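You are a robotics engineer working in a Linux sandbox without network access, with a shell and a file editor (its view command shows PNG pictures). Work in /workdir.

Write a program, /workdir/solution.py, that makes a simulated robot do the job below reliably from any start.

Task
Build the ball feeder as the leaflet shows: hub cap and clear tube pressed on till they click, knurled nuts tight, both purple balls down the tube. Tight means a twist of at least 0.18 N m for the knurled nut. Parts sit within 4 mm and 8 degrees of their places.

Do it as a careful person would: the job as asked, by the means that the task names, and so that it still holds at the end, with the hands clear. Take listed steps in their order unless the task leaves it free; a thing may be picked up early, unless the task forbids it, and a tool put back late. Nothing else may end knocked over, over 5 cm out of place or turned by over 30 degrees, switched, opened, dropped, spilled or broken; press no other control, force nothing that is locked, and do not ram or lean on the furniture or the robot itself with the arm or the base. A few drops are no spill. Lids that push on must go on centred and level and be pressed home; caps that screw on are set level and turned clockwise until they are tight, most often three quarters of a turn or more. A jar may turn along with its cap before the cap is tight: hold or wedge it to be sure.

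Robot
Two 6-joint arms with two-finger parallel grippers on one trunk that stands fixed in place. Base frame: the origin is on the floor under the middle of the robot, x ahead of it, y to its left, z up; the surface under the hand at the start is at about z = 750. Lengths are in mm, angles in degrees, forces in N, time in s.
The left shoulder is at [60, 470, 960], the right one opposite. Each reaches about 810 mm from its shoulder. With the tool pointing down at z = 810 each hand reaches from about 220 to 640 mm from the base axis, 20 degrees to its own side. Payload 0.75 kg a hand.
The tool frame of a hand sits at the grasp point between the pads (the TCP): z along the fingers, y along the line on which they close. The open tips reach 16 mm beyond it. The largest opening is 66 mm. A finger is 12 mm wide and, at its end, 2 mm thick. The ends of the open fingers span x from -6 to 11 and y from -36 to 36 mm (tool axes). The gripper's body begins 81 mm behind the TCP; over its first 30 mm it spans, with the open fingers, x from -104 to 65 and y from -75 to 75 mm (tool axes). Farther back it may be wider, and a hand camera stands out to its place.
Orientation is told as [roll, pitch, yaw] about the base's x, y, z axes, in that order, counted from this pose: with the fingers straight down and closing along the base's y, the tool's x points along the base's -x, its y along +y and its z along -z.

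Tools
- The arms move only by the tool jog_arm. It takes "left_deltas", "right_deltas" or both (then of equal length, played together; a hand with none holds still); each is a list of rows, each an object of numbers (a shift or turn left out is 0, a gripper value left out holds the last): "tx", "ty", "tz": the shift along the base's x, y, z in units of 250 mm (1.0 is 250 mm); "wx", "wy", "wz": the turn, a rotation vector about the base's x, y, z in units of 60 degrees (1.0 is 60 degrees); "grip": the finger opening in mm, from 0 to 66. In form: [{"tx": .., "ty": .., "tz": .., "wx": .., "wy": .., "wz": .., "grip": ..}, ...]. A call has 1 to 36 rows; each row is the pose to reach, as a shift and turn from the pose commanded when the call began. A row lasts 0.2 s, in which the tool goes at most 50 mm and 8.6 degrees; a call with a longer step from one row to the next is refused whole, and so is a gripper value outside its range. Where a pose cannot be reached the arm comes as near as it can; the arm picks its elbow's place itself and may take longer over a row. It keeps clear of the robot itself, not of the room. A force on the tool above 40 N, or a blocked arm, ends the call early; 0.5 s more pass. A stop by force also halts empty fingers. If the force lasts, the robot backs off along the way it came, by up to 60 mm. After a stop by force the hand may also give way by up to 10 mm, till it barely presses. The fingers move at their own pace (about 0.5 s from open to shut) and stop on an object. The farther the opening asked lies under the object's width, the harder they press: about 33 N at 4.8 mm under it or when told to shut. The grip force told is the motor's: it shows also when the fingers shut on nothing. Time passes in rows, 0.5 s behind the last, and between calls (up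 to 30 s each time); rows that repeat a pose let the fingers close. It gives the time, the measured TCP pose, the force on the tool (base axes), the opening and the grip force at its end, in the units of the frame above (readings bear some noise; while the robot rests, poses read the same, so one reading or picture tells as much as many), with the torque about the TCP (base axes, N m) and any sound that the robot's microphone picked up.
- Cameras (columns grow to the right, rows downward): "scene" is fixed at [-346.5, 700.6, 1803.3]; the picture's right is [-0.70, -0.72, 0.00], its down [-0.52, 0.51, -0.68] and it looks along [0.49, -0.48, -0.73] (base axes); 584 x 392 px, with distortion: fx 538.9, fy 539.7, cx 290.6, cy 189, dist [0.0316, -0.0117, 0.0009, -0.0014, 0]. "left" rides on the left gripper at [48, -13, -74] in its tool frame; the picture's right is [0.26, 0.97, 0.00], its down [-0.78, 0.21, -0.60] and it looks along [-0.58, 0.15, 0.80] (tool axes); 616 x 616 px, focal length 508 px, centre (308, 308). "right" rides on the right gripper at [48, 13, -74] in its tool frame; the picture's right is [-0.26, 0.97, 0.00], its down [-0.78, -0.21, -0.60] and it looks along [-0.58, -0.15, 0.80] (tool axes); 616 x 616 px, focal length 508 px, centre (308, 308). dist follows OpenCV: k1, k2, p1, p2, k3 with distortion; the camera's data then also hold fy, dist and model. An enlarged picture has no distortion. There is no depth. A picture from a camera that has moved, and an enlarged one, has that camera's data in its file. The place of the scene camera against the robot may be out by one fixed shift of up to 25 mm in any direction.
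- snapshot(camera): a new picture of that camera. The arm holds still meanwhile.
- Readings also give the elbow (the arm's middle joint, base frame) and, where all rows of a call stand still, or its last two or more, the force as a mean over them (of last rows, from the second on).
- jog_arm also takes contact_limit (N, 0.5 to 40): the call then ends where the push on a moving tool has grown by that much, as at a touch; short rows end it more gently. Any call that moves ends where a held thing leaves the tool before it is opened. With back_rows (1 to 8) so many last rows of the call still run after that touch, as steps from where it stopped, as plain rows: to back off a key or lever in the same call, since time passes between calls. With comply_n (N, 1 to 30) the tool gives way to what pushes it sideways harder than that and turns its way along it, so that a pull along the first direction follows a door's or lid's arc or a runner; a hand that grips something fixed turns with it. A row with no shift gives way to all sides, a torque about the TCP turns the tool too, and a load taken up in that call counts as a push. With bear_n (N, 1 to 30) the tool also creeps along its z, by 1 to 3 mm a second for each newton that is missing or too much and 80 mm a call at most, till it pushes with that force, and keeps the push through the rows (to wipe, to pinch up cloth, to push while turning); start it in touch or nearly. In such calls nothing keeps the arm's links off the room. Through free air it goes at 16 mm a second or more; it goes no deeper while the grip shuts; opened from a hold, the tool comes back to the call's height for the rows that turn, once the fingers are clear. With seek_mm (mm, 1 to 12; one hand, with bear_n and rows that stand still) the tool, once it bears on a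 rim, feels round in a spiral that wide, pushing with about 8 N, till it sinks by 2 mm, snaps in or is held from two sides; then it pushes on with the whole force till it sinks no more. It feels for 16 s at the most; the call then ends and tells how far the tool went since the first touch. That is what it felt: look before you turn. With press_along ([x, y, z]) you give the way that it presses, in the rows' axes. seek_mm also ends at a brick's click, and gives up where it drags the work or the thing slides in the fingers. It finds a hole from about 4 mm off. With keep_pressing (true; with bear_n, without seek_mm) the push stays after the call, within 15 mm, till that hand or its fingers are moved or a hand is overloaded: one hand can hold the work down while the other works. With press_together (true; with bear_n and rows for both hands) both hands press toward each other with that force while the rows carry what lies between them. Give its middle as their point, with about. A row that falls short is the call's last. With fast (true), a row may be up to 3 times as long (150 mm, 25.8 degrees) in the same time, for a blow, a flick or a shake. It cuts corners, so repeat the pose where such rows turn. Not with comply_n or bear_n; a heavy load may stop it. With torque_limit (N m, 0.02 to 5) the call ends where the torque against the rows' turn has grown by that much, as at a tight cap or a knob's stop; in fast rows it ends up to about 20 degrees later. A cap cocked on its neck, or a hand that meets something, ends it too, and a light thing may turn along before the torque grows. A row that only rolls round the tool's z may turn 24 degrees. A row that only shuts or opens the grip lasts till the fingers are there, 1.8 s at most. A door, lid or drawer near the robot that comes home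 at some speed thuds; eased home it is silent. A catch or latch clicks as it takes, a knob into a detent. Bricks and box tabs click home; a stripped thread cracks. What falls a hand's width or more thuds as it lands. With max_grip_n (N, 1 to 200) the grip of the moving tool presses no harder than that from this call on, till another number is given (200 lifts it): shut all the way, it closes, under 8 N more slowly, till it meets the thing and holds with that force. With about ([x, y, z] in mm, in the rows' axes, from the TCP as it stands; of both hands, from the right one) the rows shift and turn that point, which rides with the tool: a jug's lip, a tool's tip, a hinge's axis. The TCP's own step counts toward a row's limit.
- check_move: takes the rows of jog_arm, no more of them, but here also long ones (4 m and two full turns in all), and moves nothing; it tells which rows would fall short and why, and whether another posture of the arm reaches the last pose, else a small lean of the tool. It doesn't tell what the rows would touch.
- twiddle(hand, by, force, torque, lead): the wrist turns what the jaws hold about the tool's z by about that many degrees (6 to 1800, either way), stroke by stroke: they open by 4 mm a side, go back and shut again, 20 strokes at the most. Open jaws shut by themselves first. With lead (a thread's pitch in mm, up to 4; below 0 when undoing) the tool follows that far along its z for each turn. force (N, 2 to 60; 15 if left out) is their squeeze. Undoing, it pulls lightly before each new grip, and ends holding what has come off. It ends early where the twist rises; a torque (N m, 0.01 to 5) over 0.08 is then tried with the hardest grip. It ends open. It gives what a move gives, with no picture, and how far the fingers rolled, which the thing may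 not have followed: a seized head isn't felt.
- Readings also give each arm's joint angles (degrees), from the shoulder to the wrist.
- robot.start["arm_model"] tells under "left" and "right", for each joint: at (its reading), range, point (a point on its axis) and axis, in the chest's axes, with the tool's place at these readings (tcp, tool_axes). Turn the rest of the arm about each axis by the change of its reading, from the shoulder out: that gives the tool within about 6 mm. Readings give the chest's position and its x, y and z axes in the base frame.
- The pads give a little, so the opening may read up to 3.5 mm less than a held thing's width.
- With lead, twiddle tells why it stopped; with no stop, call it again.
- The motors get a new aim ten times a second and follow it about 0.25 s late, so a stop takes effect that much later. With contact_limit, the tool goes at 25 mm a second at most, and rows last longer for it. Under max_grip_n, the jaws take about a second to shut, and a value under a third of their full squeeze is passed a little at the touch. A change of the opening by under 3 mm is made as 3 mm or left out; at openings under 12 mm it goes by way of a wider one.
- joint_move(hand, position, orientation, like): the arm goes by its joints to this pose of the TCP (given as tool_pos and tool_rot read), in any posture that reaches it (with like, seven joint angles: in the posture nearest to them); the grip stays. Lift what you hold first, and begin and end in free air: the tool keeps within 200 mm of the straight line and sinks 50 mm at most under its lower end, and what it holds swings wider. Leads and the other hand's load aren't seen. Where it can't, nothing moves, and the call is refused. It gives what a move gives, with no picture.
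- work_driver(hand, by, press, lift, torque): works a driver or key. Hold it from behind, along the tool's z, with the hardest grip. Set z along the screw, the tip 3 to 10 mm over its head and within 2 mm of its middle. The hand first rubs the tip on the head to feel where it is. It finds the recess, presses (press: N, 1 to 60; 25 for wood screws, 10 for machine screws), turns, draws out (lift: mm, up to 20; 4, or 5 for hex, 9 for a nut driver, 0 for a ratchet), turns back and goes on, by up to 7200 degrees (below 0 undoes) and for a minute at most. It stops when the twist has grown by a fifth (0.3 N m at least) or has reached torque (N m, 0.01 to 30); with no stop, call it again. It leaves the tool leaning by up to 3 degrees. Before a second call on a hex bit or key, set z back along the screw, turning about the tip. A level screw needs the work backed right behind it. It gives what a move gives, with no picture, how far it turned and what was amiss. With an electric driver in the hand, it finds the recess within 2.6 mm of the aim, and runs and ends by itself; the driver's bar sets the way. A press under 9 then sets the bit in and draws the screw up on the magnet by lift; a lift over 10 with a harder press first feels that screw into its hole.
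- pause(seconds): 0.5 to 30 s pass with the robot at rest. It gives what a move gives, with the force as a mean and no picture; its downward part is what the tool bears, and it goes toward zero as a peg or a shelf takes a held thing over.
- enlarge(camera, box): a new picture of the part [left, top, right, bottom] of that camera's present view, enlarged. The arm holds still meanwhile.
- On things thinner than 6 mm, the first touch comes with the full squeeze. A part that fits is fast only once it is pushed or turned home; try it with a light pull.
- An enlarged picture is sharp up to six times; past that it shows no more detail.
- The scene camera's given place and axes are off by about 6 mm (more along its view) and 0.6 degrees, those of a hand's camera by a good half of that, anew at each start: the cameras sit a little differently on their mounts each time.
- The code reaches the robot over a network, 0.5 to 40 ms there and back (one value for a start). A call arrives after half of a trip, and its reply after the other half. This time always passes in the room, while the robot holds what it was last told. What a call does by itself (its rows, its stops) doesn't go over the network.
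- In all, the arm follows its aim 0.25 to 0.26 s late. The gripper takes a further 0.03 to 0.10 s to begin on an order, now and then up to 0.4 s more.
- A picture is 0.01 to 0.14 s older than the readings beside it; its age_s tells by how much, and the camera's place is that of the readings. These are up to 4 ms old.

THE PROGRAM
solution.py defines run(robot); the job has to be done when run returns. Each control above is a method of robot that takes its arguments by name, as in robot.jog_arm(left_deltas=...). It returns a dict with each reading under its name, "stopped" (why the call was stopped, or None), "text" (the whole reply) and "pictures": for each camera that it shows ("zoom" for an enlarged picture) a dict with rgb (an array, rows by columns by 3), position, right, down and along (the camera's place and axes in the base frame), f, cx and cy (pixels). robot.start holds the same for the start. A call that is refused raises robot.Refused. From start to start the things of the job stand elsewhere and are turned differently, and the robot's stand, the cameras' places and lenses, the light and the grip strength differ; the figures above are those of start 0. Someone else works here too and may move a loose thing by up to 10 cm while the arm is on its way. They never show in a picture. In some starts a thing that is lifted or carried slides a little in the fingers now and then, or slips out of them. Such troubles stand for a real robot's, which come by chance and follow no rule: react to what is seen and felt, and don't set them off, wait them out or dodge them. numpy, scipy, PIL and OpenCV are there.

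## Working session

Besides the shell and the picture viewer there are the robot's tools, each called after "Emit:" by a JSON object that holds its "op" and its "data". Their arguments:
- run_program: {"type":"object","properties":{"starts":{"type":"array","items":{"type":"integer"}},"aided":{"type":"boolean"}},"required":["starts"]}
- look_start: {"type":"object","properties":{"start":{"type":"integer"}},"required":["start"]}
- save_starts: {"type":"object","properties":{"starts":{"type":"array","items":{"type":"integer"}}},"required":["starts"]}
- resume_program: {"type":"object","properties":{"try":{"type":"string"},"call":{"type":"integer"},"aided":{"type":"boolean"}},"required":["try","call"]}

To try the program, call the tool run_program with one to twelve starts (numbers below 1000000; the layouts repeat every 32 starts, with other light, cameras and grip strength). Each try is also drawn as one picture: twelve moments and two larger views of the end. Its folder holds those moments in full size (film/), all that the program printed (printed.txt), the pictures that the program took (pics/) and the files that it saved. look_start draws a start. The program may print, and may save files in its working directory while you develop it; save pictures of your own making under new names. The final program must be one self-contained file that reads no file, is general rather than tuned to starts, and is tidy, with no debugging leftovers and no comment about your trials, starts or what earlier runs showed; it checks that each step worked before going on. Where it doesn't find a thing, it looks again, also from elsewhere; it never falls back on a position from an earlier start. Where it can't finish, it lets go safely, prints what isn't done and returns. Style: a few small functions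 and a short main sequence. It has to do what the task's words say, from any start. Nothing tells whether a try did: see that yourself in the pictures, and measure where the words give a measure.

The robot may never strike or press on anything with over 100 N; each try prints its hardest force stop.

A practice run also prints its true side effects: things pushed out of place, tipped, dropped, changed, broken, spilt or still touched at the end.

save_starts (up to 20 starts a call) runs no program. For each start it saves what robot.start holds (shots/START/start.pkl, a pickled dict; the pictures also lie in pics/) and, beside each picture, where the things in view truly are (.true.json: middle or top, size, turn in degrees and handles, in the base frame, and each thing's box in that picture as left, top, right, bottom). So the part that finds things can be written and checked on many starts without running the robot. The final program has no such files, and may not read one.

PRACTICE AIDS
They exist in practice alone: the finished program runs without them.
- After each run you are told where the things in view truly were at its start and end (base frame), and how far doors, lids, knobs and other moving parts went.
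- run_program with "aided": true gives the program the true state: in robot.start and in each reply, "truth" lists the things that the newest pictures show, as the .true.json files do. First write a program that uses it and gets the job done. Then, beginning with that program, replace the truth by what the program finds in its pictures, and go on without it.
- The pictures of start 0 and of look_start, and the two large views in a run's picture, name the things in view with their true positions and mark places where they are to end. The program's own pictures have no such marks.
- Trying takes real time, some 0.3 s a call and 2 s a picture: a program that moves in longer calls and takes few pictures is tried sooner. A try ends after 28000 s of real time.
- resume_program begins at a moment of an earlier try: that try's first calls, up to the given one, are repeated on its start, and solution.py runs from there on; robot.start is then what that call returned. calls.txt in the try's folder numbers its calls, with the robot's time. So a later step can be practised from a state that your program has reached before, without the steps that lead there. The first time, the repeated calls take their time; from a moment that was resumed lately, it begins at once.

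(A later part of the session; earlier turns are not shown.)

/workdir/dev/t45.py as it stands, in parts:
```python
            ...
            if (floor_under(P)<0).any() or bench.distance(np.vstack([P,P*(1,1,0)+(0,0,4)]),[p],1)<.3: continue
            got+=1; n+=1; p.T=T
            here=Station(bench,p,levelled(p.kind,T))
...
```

View /workdir/tmp/j.png

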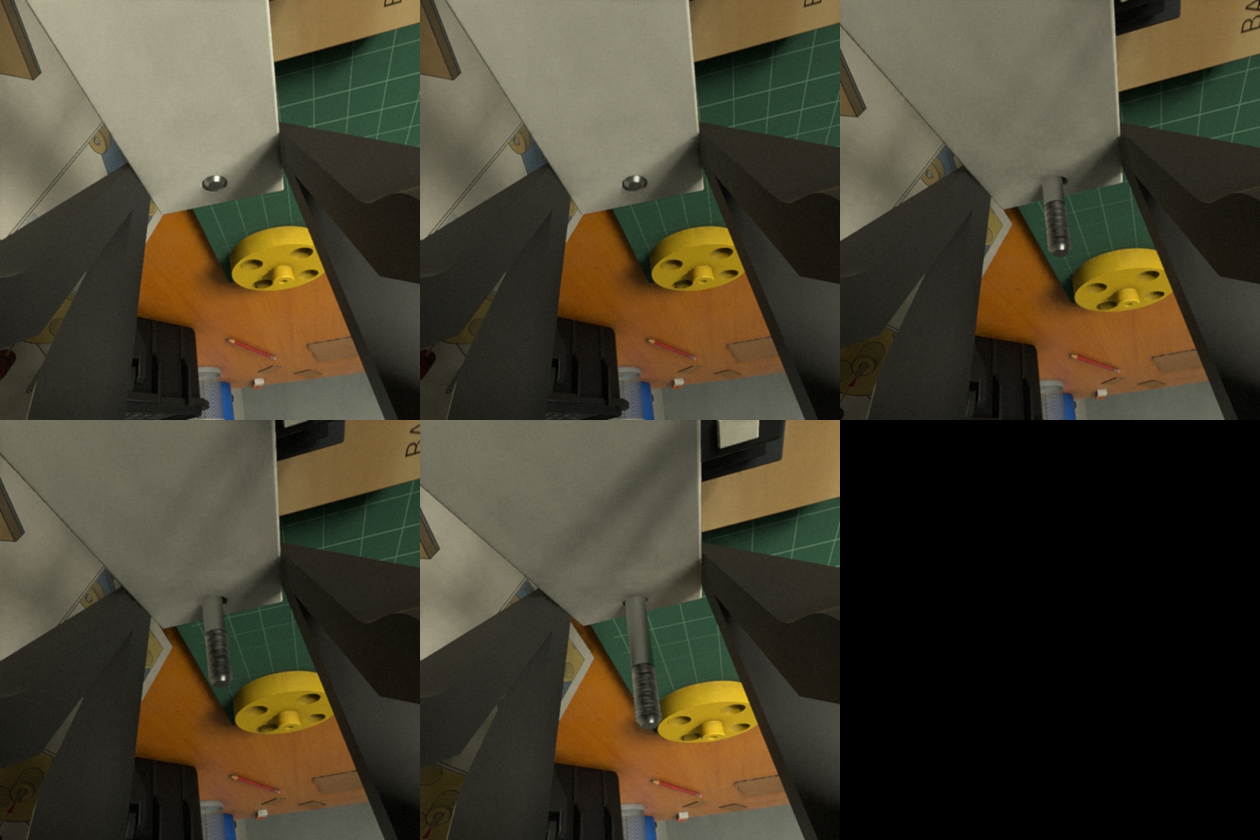

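```bash
cd /workdir; export OMP_NUM_THREADS=1; sed -i 's/^n=bad=0/nn=bad=0/; s/got+=1; n+=1/got+=1; nn+=1/; s/print(.n.,n,/print("n",nn,/' dev/t45.py; (timeout 900 python3 dev/t45.py 0 25 > tmp/t45.txt 2>&1 &); sed -n '1,/^def show/p' dev/off.py | cut -c1-220; sed -n '/def contrast/,/^    def [a-z]/p' src/c_view.py
```

```text
# offline helpers: load src and recorded views
import glob,pickle,sys,json,time,os,re
sys.path.insert(0,'/workdir/dev')
exec(''.join(open(f).read() for f in sorted(glob.glob('/workdir/src/*.py'))))
from PIL import Image,ImageDraw
np.set_printoptions(precision=2,suppress=True,linewidth=220)
def say(*a): print(*a)
def rundir(run,s): return '/workdir/runs/%03d_start%d'%(run,s)
def load(run,s,pick=None):
    d=rundir(run,s); rec=pickle.load(open(d+'/rec.pkl','rb'))
    fs=[f for f in sorted(glob.glob(d+'/pics/*.png'),key=lambda f:int(os.path.basename(f).split('_')[0])) if not os.path.basename(f).startswith('000_')]
    out=[]; i=-1
    for k,r in enumerate(rec['views']):
        i+=1
        while norm(np.array(json.load(open(fs[i][:-3]+'json'))['position'])-r['given'][:3,3])>.2: i+=1
        f=fs[i]
        if pick and not pick(k,r): continue
        g=r['given']; v=View(dict(rgb=np.array(Image.open(f).convert('RGB')),f=r['f'],cx=r['centre'][0]+.5,cy=r['centre'][1]+.5,position=g[:3,3],right=g[:3,0],down=g[:3,1],along=g[:3,2]),r['tone'])
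        v.T=r['T']; v.fingers=[(FINGERS[k],T) for k,T in zip((-1,1),r['fingers'])]; v.rec=r; v.file=f; v.angles=r['angles']; out.append(v)
    if run==10:
        g,X=pickle.load(open('/workdir/tmp/bund.pkl','rb')); S=(0,1,2,4,6,7,9,10,11,12,14,15)
        for v in out:
            side=v.rec['side']; x=X[S.index(s)*2+(side=='right')]; tool=pose(x[12:15],x[15:])@forward(v.angles+x[:6]); v.T=tool@pose(x[6:9],x[9:12])@rec[side][2]; v.tool=tool
            v.fingers=[(FINGERS[k],inv(v.T)@tool@pose((0,k*v.rec['gap']/2,0))) for k in(-1,1)]
    return rec,out
def draw(v,items,scale=1,crop=None):
    im=Image.fromarray(v.rgb).resize(tuple(int(x*scale) for x in v.size),Image.BICUBIC); d=ImageDraw.Draw(im)
    for it in items:
        sh,T=it[:2]; col=it[2] if len(it)>2 else (255,0,255)
        uv=v.outline(sh,T)[1]
        for x,y in (uv+.5)*scale: d.point((x,y),fill=col); d.point((x+1,y),fill=col)
    if crop is not None:
        c=(v.project(np.array(crop[0],float))+.5)*scale; h=crop[1]*scale; im=im.crop((c[0]-h,c[1]-h,c[0]+h,c[1]+h))
    return im
def sheet(ims,cols,size,out='/workdir/tmp/a.png',labels=None):
    S=Image.new('RGB',(cols*size,-(-len(ims)//cols)*size))
    for i,a in enumerate(ims):
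        a=a.resize((size,size),Image.LANCZOS)
        if labels: ImageDraw.Draw(a).text((3,3),str(labels[i]),fill=(255,255,0))
        S.paste(a,(i%cols*size,i//cols*size))
    S.save(out)
def plots(panels,cols,w=620,h=130,out='/workdir/tmp/a.png'):
    S=Image.new('RGB',(cols*w,-(-len(panels)//cols)*h),'white'); d=ImageDraw.Draw(S)
    for i,(name,series) in enumerate(panels):
        x0,y0=i%cols*w,i//cols*h; lo=min(np.min(s) for s in series); hi=max(np.max(s) for s in series)+1e-9
        d.rectangle((x0,y0,x0+w-1,y0+h-1),outline='grey'); d.text((x0+3,y0+2),'%s %.2f..%.2f'%(name,lo,hi),fill='black')
        for s,col in zip(series,('blue','red','green','orange')):
            P=[(x0+10+k*(w-20)/max(len(s)-1,1),y0+h-6-(v-lo)/(hi-lo)*(h-20)) for k,v in enumerate(s)]; d.line(P,fill=col)
            if col=='red':
                for x,y in P: d.ellipse((x-1,y-1,x+1,y+1),fill=col)
    S.save(out)
def rd(r,side):
    T=pose(np.array(r[side+'_tool_pos'])-(60,470 if side=='left' else -470,960)); T[:3,:3]=Rotation.from_euler('xyz',r[side+'_tool_rot'],degrees=True).as_matrix(); return T@FINGERS_DOWN
def scene(v):
    r=v.rec; K=kit(); it=[(BASE,r['base'],(255,0,255))] if 'base' in r else []
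    for k,(T,h) in enumerate(r.get('parts',[])):
        if r['held'] is not None and r['held']==k and T is None and h is not None: it.append((K[k].kind.shape,r['tool']@h,(255,0,0)))
        elif T is not None: it.append((K[k].kind.shape,T,(0,255,255)))
    return it
def show(run,s,ns,cols=3,size=616,box=None,over=True):
    def contrast(self, shape, T, colour, shifts, others=(), band=2.):
        """For each shift of the shape, the sum round its silhouette of colour inside less outside."""
        points, uv, normals, silhouette, _ = self.outline(shape, T, others)
        stride = len(points) // 250 + 1
        points, uv, normals = (x[silhouette][::stride] for x in (points, uv, normals))
        mm = normals * self.f / norm(points - self.eye, axis=1)[:, None]
        back = inv(T) @ self.T
        outer = ~shape.hides(back[:3, 3], carry(back, 999 * self.rays(uv + mm)))
        if not outer.any():
            return np.zeros(len(shifts)), 0
        uv = self.project(points[outer] + shifts[:, None])
        inside, outside = (sample(self.mask(colour), uv + k * band * mm[outer]) / 255 for k in (-1, 1))
        return (inside - outside).sum(1) * stride, outer.sum() * stride

    def outline(self, shape, T, others=()):
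```

```bash
cd /workdir; ps aux | grep -E "t45|python" | grep -v grep | head; cat tmp/t45.txt | tail -30; wc -l src/*.py
```

```text
agent    11743  0.0  0.0   7696  3316 ?        S    19:25   0:00 timeout 900 python3 dev/t45.py 0 25
0 [390 -40] cap [-123. -282.    7.] 0 cost inf base 40 [('bridge', 6)]
   182 src/a_geometry.py
   139 src/b_models.py
   245 src/c_view.py
   233 src/cc_find.py
   253 src/d_arm.py
   261 src/e_bench.py
   135 src/f_plan.py
   238 src/g_handle.py
   178 src/h_mount.py
   134 src/i_nut.py
   107 src/j_main.py
  2105 total
```

```bash
cd /workdir; cat src/g_handle.py src/h_mount.py
```

```text
# ---------------------------------------------------------------- looking for parts, picking and placing

FINE = (2, 1.5, 1, .7, .5, .4)


def search(bench, views, parts, fall=None):
    """Gives those of the parts a pose that the views show. Returns the places of weaker finds."""
    kind, others = parts[0].kind, bench.things(parts)
    finds = Search(views, kind, others).finds()
    if fall is not None and not (finds and finds[0][0] > CLEAR):
        finds += [(.75 * score, T) for score, T in TumbleSearch(views, kind, others, fall).finds()]
        finds.sort(key=lambda find: -find[0])
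    say("search", kind.name, *["%.2f %s %.0f |" % (s, T[:3, 3].round(1), lean(T)) for s, T in finds[:4]])
    sure = [T for score, T in finds if score > FOUND][:len(parts)]
    for part, T in zip(parts, sorted(sure, key=lambda T: -T[1, 3])):
        part.T = T
    return [carry(T, kind.shape.middle) for score, T in finds[len(sure):] if score > SUSPECT][:2]


def survey(bench, views):
    """Seeks all loose parts whose place is not known in these views."""
    for kind in KINDS.values():
        missing = [part for part in bench.loose() if part.kind is kind and part.T is None]
        suspects = search(bench, views, missing) if missing else []
        for part in missing:
            part.leads = suspects[:]


def locate(bench, part):
    """Measures a loose part from near by. If it is not there, looks all over the bench from new sides."""
    fallen = part.fall is not None
    part.leads = [part.fall] * fallen + part.leads
    for turn in (0, -50, 45, None):
        for _ in range(5):
            if part.T is None and not part.leads:
                break
            spot = part.leads.pop(0) if part.T is None else part.middle
            distance, turns = (250, (-55, -5, 45)) if fallen else (200, (-40, 35))
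            views = bench.view_round(bench.nearest_arm(spot), spot, distance + part.kind.shape.radius, turns)
            if bench.perched(part):
                score, part.T = refine(views, part.kind, part.T, bench.things([part]), (2, 2, 2, 3, 3, 3))
                if score > FOUND:
                    return
            part.T = None
            search(bench, views, [part], spot if fallen else None)
            if part.T is not None and norm(part.middle - spot) < 30:
                return
        if turn is not None:
            survey(bench, [view for arm in bench.arms for view in bench.sweep(arm, turn)])
    raise Missing("the %s was not found" % part.name)


def track(bench, part, views):
    """Refines the pose of a loose part. Trouble if it is not where it was."""
    others = bench.things([part])
    score, T = refine(views, part.kind, part.T, others, (2, 2, .3, .5, .5, 3))
    say("   track %.2f" % score, offset(T, part.T))
    newest = agreement(views[-1:], part.kind, T, others)[0]
    if score < .8 * FOUND or newest < .15 or norm(offset(T, part.T)[:3]) > 6:
        raise Trouble("the %s is not where it was" % part.name)
    part.T = T


def opening(bench, part, tool, width):
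    """The widest opening of the fingers that leaves them room round the part."""
    gaps = [min(width + margin, OPEN) for margin in (20, 15, 11, 8)]
    return max(gaps, key=lambda gap: min(finger_room(bench, part, part.T, tool, gap), (gap - width) / 2.5))


def line_up(arm, goal, points, tolerance, tries, leeway=1.5):
    """Corrects the tool's pose till the points that ride with it are over their places.

    They may stay too high by the leeway, or where the hand stands on something. The corrections
    get smaller when they overshoot.
    """
    gain, last = .8, np.zeros(2)
    for attempt in range(tries):
        if arm.force[2] > 9:
            goal = above(goal, max(0, arm.tool()[2, 3] + .5 - goal[2, 3]))
            arm.relax()
        errors = carry(goal, points) - carry(arm.tool(), points)
        say("   line_up %.2f" % norm(errors[:, :2], axis=1).max(), errors.mean(0), offset(goal, arm.tool())[3:])
        if norm(errors[:, :2], axis=1).max() < tolerance * (1 + attempt / 6) and errors[:, 2].mean() > -leeway:
            break
        error = errors[:, :2].mean(0)
        if error @ last < -max(.6 * last @ last, 1):
            gain = max(gain / 2, .25)
        last = error
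        arm.correct(gain * offset(goal, arm.tool()))


def pick(bench, arm, part, grip):
    """Grips the part and lifts it."""
    hold, width = inv(part.kind.grips[grip]), part.kind.widths[grip]

    def tool(back=0):
        return part.T @ inv(hold) @ pose((0, 0, -back))

    bench.travel(arm, arm.joints(tool(APPROACH)))
    views = [bench.look(arm)]
    track(bench, part, views)
    arm.straight(tool(30), pace=14)
    views.append(bench.look(arm))
    track(bench, part, views)
    gap = opening(bench, part, tool(), width)
    arm.straight(tool(14), grip=gap)
    arm.straight(tool(), pace=6)
    line_up(arm, tool(), [PAD], 1.2, 5)
    before = inv(arm.tool()) @ part.T
    arm.grip(0, 2)
    say("   closed", arm.gap, arm.reply[arm.side + "_grasp_force"], "moved", offset(before @ inv(part.T) @ arm.tool(), np.eye(4)))
    if not width - 5.5 < arm.gap < width + 2:
        arm.grip(gap)
        arm.straight(tool(APPROACH))
        raise Trouble("the grip missed the " + part.name)
    part.hold = part.grasp = squared(moved(before, offset(inv(arm.tool()) @ part.T, before) / 2), hold)
    arm.held, part.T, part.width, part.leads, part.fall = part, None, arm.gap, [part.middle], None
    arm.straight(above(arm.tool(), max(45, part.entry + 10)))


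def squared(hold, wish):
    """The hold once the fingers have centred the part and turned it square to their pads."""
    step = offset(hold @ inv(wish) @ pose(PAD), pose(PAD)) * (1, 0, 1, 0, 1, 0)
    return moved(pose(PAD), step) @ pose(-PAD) @ wish


def check_hold(arm, view):
    """Measures how the part lies in the fingers, where it may have been caught aslant or have slid."""
    part, view = arm.held, copy(view)
    view.T, view.fingers = inv(arm.tool(view.angles)) @ view.T, view.fingers[:2]
    score, part.hold = polish([view], part.kind, part.grasp, (), (.6, .15, .6, .2, 1.5, .2), FINE, PAD)
    say("   hold %.2f" % score, offset(part.hold @ inv(part.grasp) @ pose(PAD), pose(PAD)), "gap", arm.gap)
    for angle in (-4, 4):
        guess = pose(PAD, (angle, 0, 0)) @ pose(-PAD) @ part.grasp
        other, T = polish([view], part.kind, guess, (), (.6, .15, .6, 3, 1.5, 3), FINE, PAD)
        if other > max(score + .05, FOUND):
            say("   ASLANT %.2f" % other, offset(T @ inv(part.grasp) @ pose(PAD), pose(PAD)))
            score, part.hold, part.grasp = other, T, T
    shifts, guesses, slides = patch(10.5, 1.5)[:, [0, 2, 1]], [], []
    for pitch in range(-32, 33, 4) if part.name != "ball" else [0]:
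        T = pose(PAD, (0, pitch, 0)) @ pose(-PAD) @ part.grasp
        worth = agreement([view], part.kind, T, (), shifts, 1.5) - .002 * (norm(shifts, axis=1) + abs(pitch) / 2)
        guesses.append((worth.max(), pose(shifts[worth.argmax()]) @ T))
    for _, guess in sorted(guesses, key=lambda guess: -guess[0])[:3]:
        other, T = polish([view], part.kind, guess, (), (2, .15, 2, .2, 4, .2), FINE, PAD)
        slides.append((other - .005 * norm(offset(T, part.grasp)[3:]), T))
    other, T = max(slides, key=lambda slide: slide[0])
    say("   other %.2f" % other)
    if other > max(score + .12, FOUND):
        say("   SLID %.2f" % other, offset(T @ inv(part.grasp) @ pose(PAD), pose(PAD)))
        part.hold = part.grasp = T


def headroom(arm, goal):
    """How far above the goal the held part has to stay for the hand to be clear of the mat."""
    tool = goal @ inv(arm.held.hold)
    return max(0, 8 - elevation(carry(tool, PALM.corners)), -elevation(carry(tool, FINGER_TIP)))


def holding_costs(bench, arm, goal, lift):
    """For each like pose of the goal, what it costs to bring the part there as it is held."""
    part = arm.held
    drops = np.array([headroom(arm, T) for T in goal @ part.kind.symmetry])
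    likes = np.array([above(T, drop) for T, drop in zip(goal @ part.kind.symmetry, drops)])
    tools = likes @ inv(part.hold)
    costs = np.where(tools[:, 2, 2] < 0, reach_costs(arm, tools, lift) + drops / 4, np.inf)
    costs[costs > costs.min() + 6] = np.inf
    for i in np.flatnonzero(np.isfinite(costs)):
        room = finger_room(bench, part, likes[i], tools[i], arm.gap + 9)
        costs[i] += crowding(max(1, room)) + 3 * max(0, 1 - room)
    return costs


def best_way(bench, arm, goal, lift):
    """The turn from the goal to the like pose that suits the hand best."""
    costs = holding_costs(bench, arm, goal, lift)
    if not np.isfinite(costs.min()):
        raise Trouble("the %s cannot be brought there as it is held" % arm.held.name)
    return arm.held.kind.symmetry[costs.argmin()]


def let_go(bench, arm):
    """Opens the fingers as far as there is room, and backs away."""
    arm.relax()
    part, tool = arm.held, arm.tool()
    part.T, arm.held = tool @ part.hold, None
    arm.grip(opening(bench, part, tool, arm.gap + 1.5), 2)
    arm.straight(tool @ pose((0, 0, -15)), above(tool @ pose((0, 0, -45)), 25))


def lower_to(arm, goal, force=6.):
    """Lowers the tool to the goal, unless the force holds it up. Gives the height that is left."""
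    for _ in range(12):
        height = arm.tool()[2, 3] - goal[2, 3]
        say("   lower", offset(arm.tool(), goal)[:3], "led %.1f" % (arm.tool()[2, 3] - arm.tool(arm.aimed)[2, 3]), arm.force)
        if height < .8 or arm.force[2] > force:
            break
        arm.shift(np.r_[0, 0, -np.clip(height + 2, 4, 20), 0, 0, 0])
    return arm.tool()[2, 3] - goal[2, 3]


def put_down(bench, arm, place):
    """Stands the part on the mat."""
    part = arm.held
    place = place @ best_way(bench, arm, place, 40)
    bench.travel(arm, arm.joints(above(place, headroom(arm, place) + 40) @ inv(part.hold)))
    check_hold(arm, bench.look(arm))
    place = above(place, headroom(arm, place))
    arm.straight(above(place, 12) @ inv(part.hold))
    arm.aimed = arm.angles
    if lower_to(arm, above(place, -.5) @ inv(part.hold)) > 8:
        bench.blocked.append(carry(place, part.kind.skin))
        raise Trouble("something lies under the " + part.name)
    let_go(bench, arm)


def set_aside(bench, arm):
    """Puts what the hand holds down on the free place that it reaches best."""
    places = rest_places(bench, arm.held)
    if not places:
        raise Trouble("there is no room for the " + arm.held.name)
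    put_down(bench, arm, min(places, key=lambda T: holding_costs(bench, arm, T, 40).min()))


def fetch(bench, part):
    """Gets a located part into a hand that can bring it to its seat, by way of rests on the mat if need be."""
    for _ in range(4):
        arm, part.T, grip, rest = plan(bench, part)
        part.failures.append((bench.arms.index(arm), part.T @ part.kind.grips[grip]))
        pick(bench, arm, part, grip)
        part.failures.pop()
        if rest is None:
            return arm
        put_down(bench, arm, rest)
        locate(bench, part)
    raise Trouble("no grip brings the %s to its seat" % part.name)


# ---------------------------------------------------------------- mounting

CLICKING, PLATES = ("cap", "tube"), ("shelf", "bridge")
HOLES = np.array([(-62, 0, 0), (62, 0, 0)])  # where a plate goes over the posts
NUT_HOME = 83.5  # the height of a nut that is down on the bridge
# Rounds of tries to get a part in: how far beside the seat's middle each one aims.
AIMS = [[(0, 0)] * 3, [(0, 0), (.9, 0), (-.5, .8), (-.5, -.8)],
        [(0, 0), (1.1, 1.1), (-1.1, 1.1), (-1.1, -1.1), (1.1, -1.1)]]


def check_both(bench, arm):
    """Looks at the held part and the work below it. False if the work has moved."""
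    view = bench.look(arm)
    check_hold(arm, view)
    arm.place(view)
    return bench.check_base(view)


def hover(bench, arm, part):
    """Brings the part over its seat. Gives the turn that it goes in with."""
    for sure in (False, True):
        way = best_way(bench, arm, bench.seat(part), part.entry + 30)
        bench.travel(arm, arm.joints(above(bench.seat(part) @ way, part.entry + 30) @ inv(part.hold)))
        if check_both(bench, arm) or sure:
            return way
        bench.find_base()


def lower_plate(bench, arm, part, tool):
    """Lowers a plate down its posts. False, with the plate level again, if an end sticks.

    It is watched at every stage: an end that sticks only tips it in the fingers, till it locks.
    """
    for stage, height in enumerate([*range(part.entry - 6, 6, -12), 0]):
        left = lower_to(arm, tool(height), 7.5)
        check_hold(arm, bench.look(arm))
        ends = carry(inv(bench.seat(part)) @ arm.tool() @ part.hold, HOLES)[:, 2]
        say("   ends", height, "left %.1f" % left, ends - height)
        if left > (1.5 if height else 3.5) or ends.max() > height + (7 if stage else 4):
            arm.relax()
            arm.straight(tool(ends.max()), pace=5)
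            return False
    return True


def lower_part(arm, part, tool):
    """Lowers a part just into its seat, and then all the way. False if it met a rim."""
    entered = part.entry == 0 or lower_to(arm, tool(max(part.entry - 4, 0)), 7.5) <= 1.5
    if entered and lower_to(arm, tool(0), 7.5) < 3.5:
        return True
    arm.relax()
    return False


def slide_in(bench, arm, part, way, aim):
    """Lowers the part into its seat as far as it slides. False if it stuck and was lifted again."""
    def tool(height):
        return pose((*aim, height)) @ bench.seat(part) @ way @ inv(part.hold)

    arm.straight(tool(part.entry + 16), pace=7)
    check_both(bench, arm)
    arm.straight(tool(part.entry + 4), pace=4)
    ends = np.outer((-1, 1), (part.kind.shape.high[0] * (not part.kind.round), 0, 0))
    line_up(arm, tool(part.entry + 4), carry(part.hold @ inv(way), ends), .5, 8, leeway=4)
    arm.aimed = arm.angles
    if lower_plate(bench, arm, part, tool) if part.name in PLATES else lower_part(arm, part, tool):
        say("   left %.1f" % (arm.tool() - tool(0))[2, 3], arm.force)
        return True
    say("   RIM", offset(arm.tool() @ part.hold, tool(0) @ part.hold), aim)
    arm.straight(above(arm.tool(), 12), tool(part.entry + 26))
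    return False


def insert(bench, arm, part):
    """Tries to slide the part in, and measures the work anew after each round of tries."""
    for aims in AIMS:
        way = hover(bench, arm, part)
        if any(slide_in(bench, arm, part, way, aim) for aim in aims):
            return
        bench.find_base()
    raise Trouble("the %s does not go in" % part.name)


def press(arm, point):
    """Presses down on the point harder and harder. True once something clicks."""
    lowest = arm.tool()[2, 3] - 8
    for force in (8, 13, 18, 23, 28, 32, 32):
        if arm.clicked or arm.tool()[2, 3] < lowest:
            break
        arm.push(point, .8 * (arm.force * (.5, .5, 1) - (0, 0, force)))
        say("   push", force, arm.tool()[:3, 3], arm.force)
    return arm.clicked


def mount(bench, part):
    """Fetches the part and puts it on its seat."""
    arm = fetch(bench, part)
    arm.clicked = False
    insert(bench, arm, part)
    part.fast = part.name in CLICKING and press(arm, bench.seat(part)[:3, 3])
    part.placed = part.fast or part.name not in CLICKING
    let_go(bench, arm)
    if not part.placed:
        raise Trouble("the %s did not click" % part.name)


def has_jammed(bench, part):
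    """Whether the part is a plate that is on both posts, but has stuck on its way down."""
    holes = carry(inv(bench.seat(part)) @ part.T, HOLES)
    on_posts = np.abs(np.abs(holes) - np.abs(HOLES))[:, :2].max() < 5 and holes[:, 2].max() < part.entry - 3
    return part.name in PLATES and on_posts and lean(part.T) < 15


def tamp(bench, part):
    """Presses the higher end of a jammed plate down with the shut fingers."""
    top, options = part.kind.shape.solids[0].high[2], []
    point = max(carry(part.T, [(x, 0, top) for x in (-36, 36)]), key=lambda end: end[2])
    depth = point[2] - bench.seat(part)[2, 3] - top
    tools = np.array([pose(point - (0, 0, depth)) @ hand_pose(yaw, tilt) @ pose(-TIP)
                      for yaw in range(0, 360, 15) for tilt in range(0, 46, 5)])
    for arm in bench.arms:
        costs = reach_costs(arm, tools, depth + 45)
        options += [(costs[i] + crowding(finger_room(bench, part, bench.seat(part), tools[i], 0)), arm, tools[i])
                    for i in np.argsort(costs)[:40]]
    cost, arm, tool = min(options, key=lambda option: option[0])
    say("=====", "tamp", cost, arm.side, point, depth, lean(tool))
    if not np.isfinite(cost):
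        raise Trouble("no hand can press the %s down" % part.name)
    bench.travel(arm, arm.joints(above(tool, depth + 45)), 0)
    bench.look(arm)
    arm.straight(above(tool, depth + 8))
    arm.aimed = arm.angles
    lower_to(arm, above(tool, -1), 10)
    arm.relax()
    arm.straight(above(tool, depth + 45))
    part.T, part.placed = bench.seat(part), True


def review(bench, part):
    """Measures where the part sits. Trouble if that is not its seat, which a fast part cannot leave."""
    kind, part.mounted = part.kind, False
    views, best = bench.find_base(), (FOUND, part.T)
    seat, others = bench.seat(part), bench.things([part])
    if part.name == "nut":
        seat[2, 3] = np.clip(part.T[2, 3], NUT_HOME, seat[2, 3])
    for turns in ((), (-70, 0, 70)):
        views += bench.view_round(bench.busy, seat[:3, 3], 220, turns)
        score, T = refine(views, kind, seat, others, (1, 1, 2, 2, 2, 2))
        step = offset(T, seat)
        seated = norm(step[:2] if part.fast else step[:3]) < 3 and norm(step[3:]) < 5
        upright, met = fit(views, kind.shape, pose(step[:3] * seated) @ seat, (.7, .7, .7, .1, .1, 1.5),
                           FINE[1:4], others)
        say("   review %.2f met %.2f" % (score, met), offset(T, bench.seat(part)), offset(upright, bench.seat(part)))
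        if (seated if score > FOUND else met > .5) or (part.fast and turns):
            part.T, part.mounted = upright, True
            return
        best = max(best, (score, T), key=lambda result: result[0])
    part.T, part.placed, part.fall = best[1], False, seat[:3, 3]
    raise Trouble("the %s does not sit in its place" % part.name)


def review_balls(bench, ball):
    """Looks for the last ball at the foot of the tube: it stands that high only on top of the first."""
    ball.T, ball.leads, tube = None, [], ball.host
    if ball is not bench.parts[-1]:
        return
    views = bench.find_base()
    for turns in ((), (-60, 0, 60)):
        views += bench.view_round(bench.busy, tube.T[:3, 3], 200, turns, 15)
        crown = carry(tube.T, patch(3, 1.5, (9,)))
        tints = [view.purpleness(crown) for view in views if view.shows(crown, bench.things([tube])).all()]
        say("   balls", np.array(tints))
        if tints and np.median(tints) > .05:
            return
    ball.placed = False
    raise Trouble("the tube does not show both balls")
```

```bash
cd /workdir; cat src/i_nut.py src/j_main.py; cat dev/off.py; cat dev/x_par.py dev/x_jam.py; cat dev/build.py
```

```text
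# ---------------------------------------------------------------- tightening the nuts

KNURL = np.array([0, 0, 10.5])
NUT_GAP = 46
NUT_DOWN = 86  # a nut that stands higher than this is not on the bridge yet
NUT_CAUGHT = 88.5  # a nut that stands higher than this after three turns has not caught the thread
THREAD = 9 * 360  # half as much again as a nut has to be turned


def round_nut(part, yaws, tilt):
    """Tool poses with the pads at the middle of the nut's knurl."""
    return np.array([pose(carry(part.T, KNURL)) @ hand_pose(yaw, tilt) @ pose(-PAD) for yaw in yaws])


def stroke_plan(bench, part):
    """The arm, the tilt and the yaws, in clockwise order, of the best stroke round the nut."""
    yaws, options = np.arange(360, -360, -10), []
    for arm in bench.arms:
        for tilt in range(0, 56, 5):
            tools = round_nut(part, yaws, tilt)
            angles = arm.joints(tools)
            strain = np.maximum(arm.strain(angles), arm.strain(arm.joints(above(tools, 12))))
            good = strain < 1
            lowest = above(tools[good], NUT_DOWN - 3 - part.T[2, 3])
            good[good] = [finger_room(bench, part, part.T, T, NUT_GAP) > 1 for T in lowest]
            strain[~good | (np.abs(np.diff(angles, axis=0, prepend=angles[:1])).max(1) > 25)] = np.inf
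            for count in range(6, 19, 2):
                costs = np.lib.stride_tricks.sliding_window_view(strain, count).max(1)
                first = costs.argmin()
                options.append((costs[first] + tilt / 40 + 8 / count, arm, tilt, yaws[first:first + count]))
    cost, *way = min(options, key=lambda option: option[0])
    say("stroke %.2f" % cost, way[0].side, "tilt", way[1], "yaws", way[2][0], way[2][-1], "sweep", way[2][0] - way[2][-1], way[0].joints(round_nut(part, way[2][[0, -1]], way[1])).round().ravel())
    if not np.isfinite(cost):
        raise Trouble("no hand can turn the nut")
    return way


def follow_nut(bench, part, shift):
    """Notes that the nut has shifted so, and the base with it."""
    bench.move_base(pose(shift * (1, 1, 0)) @ bench.base)
    part.T = above(part.T, shift[2])


def watch_nut(bench, arm, part):
    """Measures where the nut is. One view tells the distance badly, but it cannot be under the bridge."""
    view = bench.look(arm)
    score, T = refine([view], part.kind, part.T, (), (2, 2, 1, .2, .2, .2))
    say("   nut %.2f" % score, T[:3, 3], "pad off", carry(inv(arm.tool()) @ T, KNURL) - PAD)
    if score < FOUND:
        raise Trouble("the nut is out of sight")
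    sight = T[:3, 3] - view.eye
    follow_nut(bench, part, (T - part.T)[:3, 3] + sight / sight[2] * max(0, NUT_HOME - .7 - T[2, 3]))


def turn(arm, middle, drift, sweep, rate, **options):
    """Turns the hand clockwise about the upright through its point. True if it was resisted.

    To keep the base in place it bears down, aslant against the drift so far, and before a quick
    turn waits for that push.
    """
    tool = arm.tool()
    axis = pose(carry(tool, middle))
    turns = np.r_[np.zeros(5 * (rate > 4)), np.linspace(0, sweep, int(sweep / rate) + 2)]
    poses = forward(arm.joints(np.array([axis @ spin(-a) @ inv(axis) @ tool for a in turns])))
    swings = (poses[1:] - poses[0])[:, :3].reshape(-1, 4)
    pivot = middle - np.linalg.lstsq(swings[:, :3], swings @ np.r_[middle, 1], rcond=.1)[0]
    slant = pose((*np.clip(-drift / 5, -1.5, 1.5), -5))
    down = unit(offset(forward(arm.joints(slant @ tool)), poses[0])[:3])
    try:
        arm.send(offset(poses[1:], poses[0]) * (0, 0, 0, 1, 1, 1), bear_n=8, press_along=down.tolist(),
                 about=(poses[0, :3, :3] @ pivot).tolist(), **options)
    except Resisted:
        return True
    finally:
        arm.aimed, arm.slack = arm.angles, np.zeros(6)
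        say("   by %.1f" % offset(tool, arm.tool())[5], "pivot", pivot - middle)
    return offset(tool, arm.tool())[5] < sweep - 12


def stroke(bench, arm, part, tilt, yaws, rate, **options):
    """Grips the nut, turns it through the yaws, lets go and swings back. True if it resisted."""
    watch_nut(bench, arm, part)
    start = round_nut(part, yaws[:1], tilt)[0]
    arm.straight(start, pace=5)
    line_up(arm, start, [PAD], 1.8, 2)
    middle = carry(inv(arm.tool()) @ part.T, KNURL) * (1, 0, 1)
    arm.grip(0)
    say("   gripped", arm.gap, arm.reply[arm.side + "_grasp_force"], arm.force, arm.torque, "moved", carry(arm.tool(), middle) - carry(part.T, KNURL))
    if arm.gap < 21:
        raise Trouble("the grip missed the nut")
    resisted = turn(arm, middle, (part.T - part.seat)[:2, 3], yaws[0] - yaws[-1], rate, **options)
    bench.allow_slide()
    say("   turned", "RESISTED" * bool(resisted), options, carry(arm.tool(), middle) - carry(part.T, KNURL), arm.force, arm.torque, "about nut %.2f" % (arm.torque + np.cross(arm.tool()[:3, 3] - carry(arm.tool(), middle), arm.force) / 1000)[2])
    arm.push(carry(arm.tool(), middle), (0, 0, max(arm.force[2], 0)))
    arm.grip(NUT_GAP)
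    say("   opened", arm.gap, carry(arm.tool(), middle) - carry(part.T, KNURL), arm.force)
    tools = round_nut(part, yaws, tilt)
    reached = max(2, norm(arm.joints(tools) - arm.angles, axis=1).argmin())
    back = [above(T, min(4.5 * k, 9)) for k, T in enumerate(tools[reached::-1])]
    arm.follow(between(arm.joints(np.array(back))), fast=True)
    return resisted


def pull_up(bench, arm, part, tilt, yaws):
    """Two slow, short strokes and a trial. True if the nut then bears the twist that is asked for."""
    for _ in range(2):
        stroke(bench, arm, part, tilt, yaws[:4], 2, torque_limit=.4)
    return stroke(bench, arm, part, tilt, yaws[:4], 1.5, torque_limit=.19)


def tighten(bench, part):
    """Runs the nut down till it is on the bridge and resists, or the pads have long been slipping."""
    say("=====", "tighten")
    arm, tilt, yaws = stroke_plan(bench, part)
    bench.travel(arm, arm.joints(round_nut(part, yaws, tilt)[0] @ pose((0, 0, -35))), NUT_GAP)
    watch_nut(bench, arm, part)
    arm.straight(above(round_nut(part, yaws, tilt)[0], 9))
    heights = [part.T[2, 3]]
    for turned in range(0, THREAD, yaws[0] - yaws[-1]):
        height = np.median(heights[-3:])
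        if turned > 3 * 360 and height > NUT_CAUGHT:
            break
        part.fast = down = height < NUT_DOWN
        resisted = stroke(bench, arm, part, tilt, yaws, 8, comply_n=2, torque_limit=.15 if down else .3)
        heights.append(part.T[2, 3])
        if down and resisted and pull_up(bench, arm, part, tilt, yaws):
            break
    arm.straight(above(arm.tool(), 40))
    review(bench, part)
    if part.T[2, 3] > NUT_DOWN:
        part.placed = part.mounted = part.T[2, 3] < NUT_CAUGHT
        raise Trouble("the nut does not run down")


# ---------------------------------------------------------------- the job

TRIES = 7


def note_fall(bench, part, T):
    """Notes where to look for a part that has slipped out at the pose T: it may have dropped into its seat."""
    part.fall = np.r_[carry(T, part.kind.shape.middle)[:2], 20]
    if norm((T - bench.seat(part))[:2, 3]) < 4:
        part.T, part.placed = bench.seat(part), part.name not in CLICKING


def free_hand(bench, arm):
    """Lets the hand press on nothing and raises it, opened unless it still holds its part."""
    arm.read(bench.robot.pause(seconds=1))
    part, tool = arm.held, arm.tool()
    if arm.lost_hold():
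        say("   LOST", part.name, arm.gap, arm.tool()[:3, 3])
        note_fall(bench, part, tool @ part.hold)
        arm.held = None
    arm.relax()
    if bench.clearance(carry(tool, bench.load(arm))) < 20:
        if arm.held:
            arm.straight(above(tool, part.entry + 25), pace=7)
        else:
            arm.grip(max(arm.gap, min(arm.gap + 10, NUT_GAP)))
            arm.straight(tool @ pose((0, 0, -15)), above(tool @ pose((0, 0, -45)), 25))


def recover(bench, thorough):
    """Frees the hands after trouble, and finds out how the work stands."""
    for arm in bench.arms:
        free_hand(bench, arm)
    bench.allow_slide()
    bench.find_base()
    if thorough:
        views = [view for arm in bench.arms for view in bench.sweep(arm)]
        for part in bench.loose():
            if not bench.perched(part):
                part.T = None
        survey(bench, views)
    for arm in bench.arms:
        if arm.held:
            set_aside(bench, arm)


def explore(bench):
    """Calibrates both arms and finds the base and the parts."""
    views = [view for arm in bench.arms for view in bench.calibrate(arm)]
    bench.move_base(bench.follow_base(views)[0])
    survey(bench, views)


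def install(bench, part):
    """Does one step of the leaflet, and tries again after trouble. True once it is done."""
    misses = 0
    for attempt in range(TRIES):
        try:
            if attempt:
                recover(bench, thorough=misses > 0 or attempt % 3 == 0)
            if not part.placed:
                say("=====", part.name)
                locate(bench, part)
                (tamp if has_jammed(bench, part) else mount)(bench, part)
            (review_balls if part.name == "ball" else review)(bench, part)
            if part.name == "nut":
                tighten(bench, part)
            return True
        except (Trouble, ValueError) as trouble:
            say("TROUBLE", _tb.format_exc() if isinstance(trouble, ValueError) else trouble)
            print("%s: %s" % (part.name, trouble))
            misses += isinstance(trouble, Missing)
            if misses > 1:
                break
    return False


def clear_hands(bench):
    """Puts down what a hand still holds, and takes both arms away from the work."""
    for _ in range(3):
        try:
            for arm in bench.arms:
                free_hand(bench, arm)
                if arm.held:
                    set_aside(bench, arm)
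            for arm in bench.arms:
                bench.park(arm)
            return
        except (Trouble, ValueError) as trouble:
            print("While clearing the hands:", trouble)


def run(robot):
    bench = Bench(robot)
    say("bench", bench)
    to_do = list(bench.parts)
    try:
        explore(bench)
    except Trouble as trouble:
        print(trouble)
    else:
        while to_do and install(bench, to_do[0]):
            to_do.pop(0)
    clear_hands(bench)
    print("Not done: " + ", ".join(part.name for part in to_do) if to_do else "The ball feeder is built.")
# offline helpers: load src and recorded views
import glob,pickle,sys,json,time,os,re
sys.path.insert(0,'/workdir/dev')
exec(''.join(open(f).read() for f in sorted(glob.glob('/workdir/src/*.py'))))
from PIL import Image,ImageDraw
np.set_printoptions(precision=2,suppress=True,linewidth=220)
def say(*a): print(*a)
def rundir(run,s): return '/workdir/runs/%03d_start%d'%(run,s)
def load(run,s,pick=None):
    d=rundir(run,s); rec=pickle.load(open(d+'/rec.pkl','rb'))
    fs=[f for f in sorted(glob.glob(d+'/pics/*.png'),key=lambda f:int(os.path.basename(f).split('_')[0])) if not os.path.basename(f).startswith('000_')]
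    out=[]; i=-1
    for k,r in enumerate(rec['views']):
        i+=1
        while norm(np.array(json.load(open(fs[i][:-3]+'json'))['position'])-r['given'][:3,3])>.2: i+=1
        f=fs[i]
        if pick and not pick(k,r): continue
        g=r['given']; v=View(dict(rgb=np.array(Image.open(f).convert('RGB')),f=r['f'],cx=r['centre'][0]+.5,cy=r['centre'][1]+.5,position=g[:3,3],right=g[:3,0],down=g[:3,1],along=g[:3,2]),r['tone'])
        v.T=r['T']; v.fingers=[(FINGERS[k],T) for k,T in zip((-1,1),r['fingers'])]; v.rec=r; v.file=f; v.angles=r['angles']; out.append(v)
    if run==10:
        g,X=pickle.load(open('/workdir/tmp/bund.pkl','rb')); S=(0,1,2,4,6,7,9,10,11,12,14,15)
        for v in out:
            side=v.rec['side']; x=X[S.index(s)*2+(side=='right')]; tool=pose(x[12:15],x[15:])@forward(v.angles+x[:6]); v.T=tool@pose(x[6:9],x[9:12])@rec[side][2]; v.tool=tool
            v.fingers=[(FINGERS[k],inv(v.T)@tool@pose((0,k*v.rec['gap']/2,0))) for k in(-1,1)]
    return rec,out
def draw(v,items,scale=1,crop=None):
    im=Image.fromarray(v.rgb).resize(tuple(int(x*scale) for x in v.size),Image.BICUBIC); d=ImageDraw.Draw(im)
    for it in items:
        sh,T=it[:2]; col=it[2] if len(it)>2 else (255,0,255)
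        uv=v.outline(sh,T)[1]
        for x,y in (uv+.5)*scale: d.point((x,y),fill=col); d.point((x+1,y),fill=col)
    if crop is not None:
        c=(v.project(np.array(crop[0],float))+.5)*scale; h=crop[1]*scale; im=im.crop((c[0]-h,c[1]-h,c[0]+h,c[1]+h))
    return im
def sheet(ims,cols,size,out='/workdir/tmp/a.png',labels=None):
    S=Image.new('RGB',(cols*size,-(-len(ims)//cols)*size))
    for i,a in enumerate(ims):
        a=a.resize((size,size),Image.LANCZOS)
        if labels: ImageDraw.Draw(a).text((3,3),str(labels[i]),fill=(255,255,0))
        S.paste(a,(i%cols*size,i//cols*size))
    S.save(out)
def plots(panels,cols,w=620,h=130,out='/workdir/tmp/a.png'):
    S=Image.new('RGB',(cols*w,-(-len(panels)//cols)*h),'white'); d=ImageDraw.Draw(S)
    for i,(name,series) in enumerate(panels):
        x0,y0=i%cols*w,i//cols*h; lo=min(np.min(s) for s in series); hi=max(np.max(s) for s in series)+1e-9
        d.rectangle((x0,y0,x0+w-1,y0+h-1),outline='grey'); d.text((x0+3,y0+2),'%s %.2f..%.2f'%(name,lo,hi),fill='black')
        for s,col in zip(series,('blue','red','green','orange')):
            P=[(x0+10+k*(w-20)/max(len(s)-1,1),y0+h-6-(v-lo)/(hi-lo)*(h-20)) for k,v in enumerate(s)]; d.line(P,fill=col)
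            if col=='red':
                for x,y in P: d.ellipse((x-1,y-1,x+1,y+1),fill=col)
    S.save(out)
def rd(r,side):
    T=pose(np.array(r[side+'_tool_pos'])-(60,470 if side=='left' else -470,960)); T[:3,:3]=Rotation.from_euler('xyz',r[side+'_tool_rot'],degrees=True).as_matrix(); return T@FINGERS_DOWN
def scene(v):
    r=v.rec; K=kit(); it=[(BASE,r['base'],(255,0,255))] if 'base' in r else []
    for k,(T,h) in enumerate(r.get('parts',[])):
        if r['held'] is not None and r['held']==k and T is None and h is not None: it.append((K[k].kind.shape,r['tool']@h,(255,0,0)))
        elif T is not None: it.append((K[k].kind.shape,T,(0,255,255)))
    return it
def show(run,s,ns,cols=3,size=616,box=None,over=True):
    rec,V=load(run,s,lambda k,r:r['n'] in ns); ims=[draw(v,scene(v) if over else [],1 if box is None else 2) for v in V]
    if box: ims=[im.crop([2*x for x in box]) for im in ims]
    sheet(ims,cols,size,labels=[v.rec['n'] for v in V])
def bench_at(v):
    b=Bench.__new__(Bench); b.parts=kit(); b.base=v.rec['base']
    for p,(T,h) in zip(b.parts,v.rec['parts']):
        p.T,p.hold=T,h; p.mounted=T is not None and (p.host is None or p.host.T is not None) and norm(T[:3,3]-b.seat(p)[:3,3])<9
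    return b
def restore(run,s,n):
    rec=pickle.load(open(rundir(run,s)+'/rec.pkl','rb')); S=pickle.loads([x for k,x in rec['states'] if k==n][-1])
    b=Bench.__new__(Bench); b.parts,b.base,b.arms,b.blocked=kit(),S['base'],[],[]
    for p,v in zip(b.parts,S['parts']): p.__dict__.update(v)
    for d in S['arms']:
        a=Arm.__new__(Arm); a.__dict__.update(d); a.held=None if d['held'] is None else b.parts[d['held']]; b.arms.append(a)
    b.busy=b.arms[S['busy']]; return b
_K,_H,_L=2,42.2,2.7

def _run(robot):
    b = _restore(robot); p = b.parts[_K]
    for q in b.parts: q.fast = getattr(q, 'fast', False)
    for a in b.arms: a.read(robot.start); a.aimed = a.angles; a.slack = np.zeros(6)
    arm = b.busy = min(b.arms, key=lambda a: a.tool()[2, 3])
    cands = [inv(g) for g in p.kind.grips]
    best = min(((norm(offset(h, inv(arm.tool()) @ above(b.seat(p) @ w, _H)) * (1, 1, 1, 2, 2, 2)), i, k) for i, h in enumerate(cands) for k, w in enumerate(p.kind.symmetry)))
    way = p.kind.symmetry[best[2]]
    p.hold = p.grasp = inv(arm.tool()) @ above(b.seat(p) @ way, _H)
    say('hold', best, offset(p.hold, cands[best[1]]))
    arm.held, p.T, p.width, p.leads = p, None, arm.gap, []
    tool = lambda h: pose((0, 0, h)) @ b.seat(p) @ way @ inv(p.hold)
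    arm.aimed = arm.joints(above(arm.tool(), -_L))
    if not lower_plate(b, arm, p, tool):
        arm.straight(above(arm.tool(), 12), tool(p.entry + 26))
        insert(b, arm, p)
    p.placed = True
    let_go(b, arm)
    print(install(b, p))
import sys,glob,re
# usage: build.py final | build.py [extra files...]
src=''.join(open(f).read() for f in sorted(glob.glob('/workdir/src/*.py')))
if sys.argv[1:]==['final']: src=re.sub(r'(?m)^ *say\(.*\)\n','',src); assert 'say(' not in src
else:
    src+=''.join(open(f).read() for f in sys.argv[1:] if not f.startswith('+'))+open('/workdir/dev/hook.py').read()+''.join(open(f[1:]).read() for f in sys.argv[1:] if f.startswith('+'))
compile(src,'solution.py','exec'); open('/workdir/solution.py','w').write(src); print(len(src.split('\n')),'lines')
```

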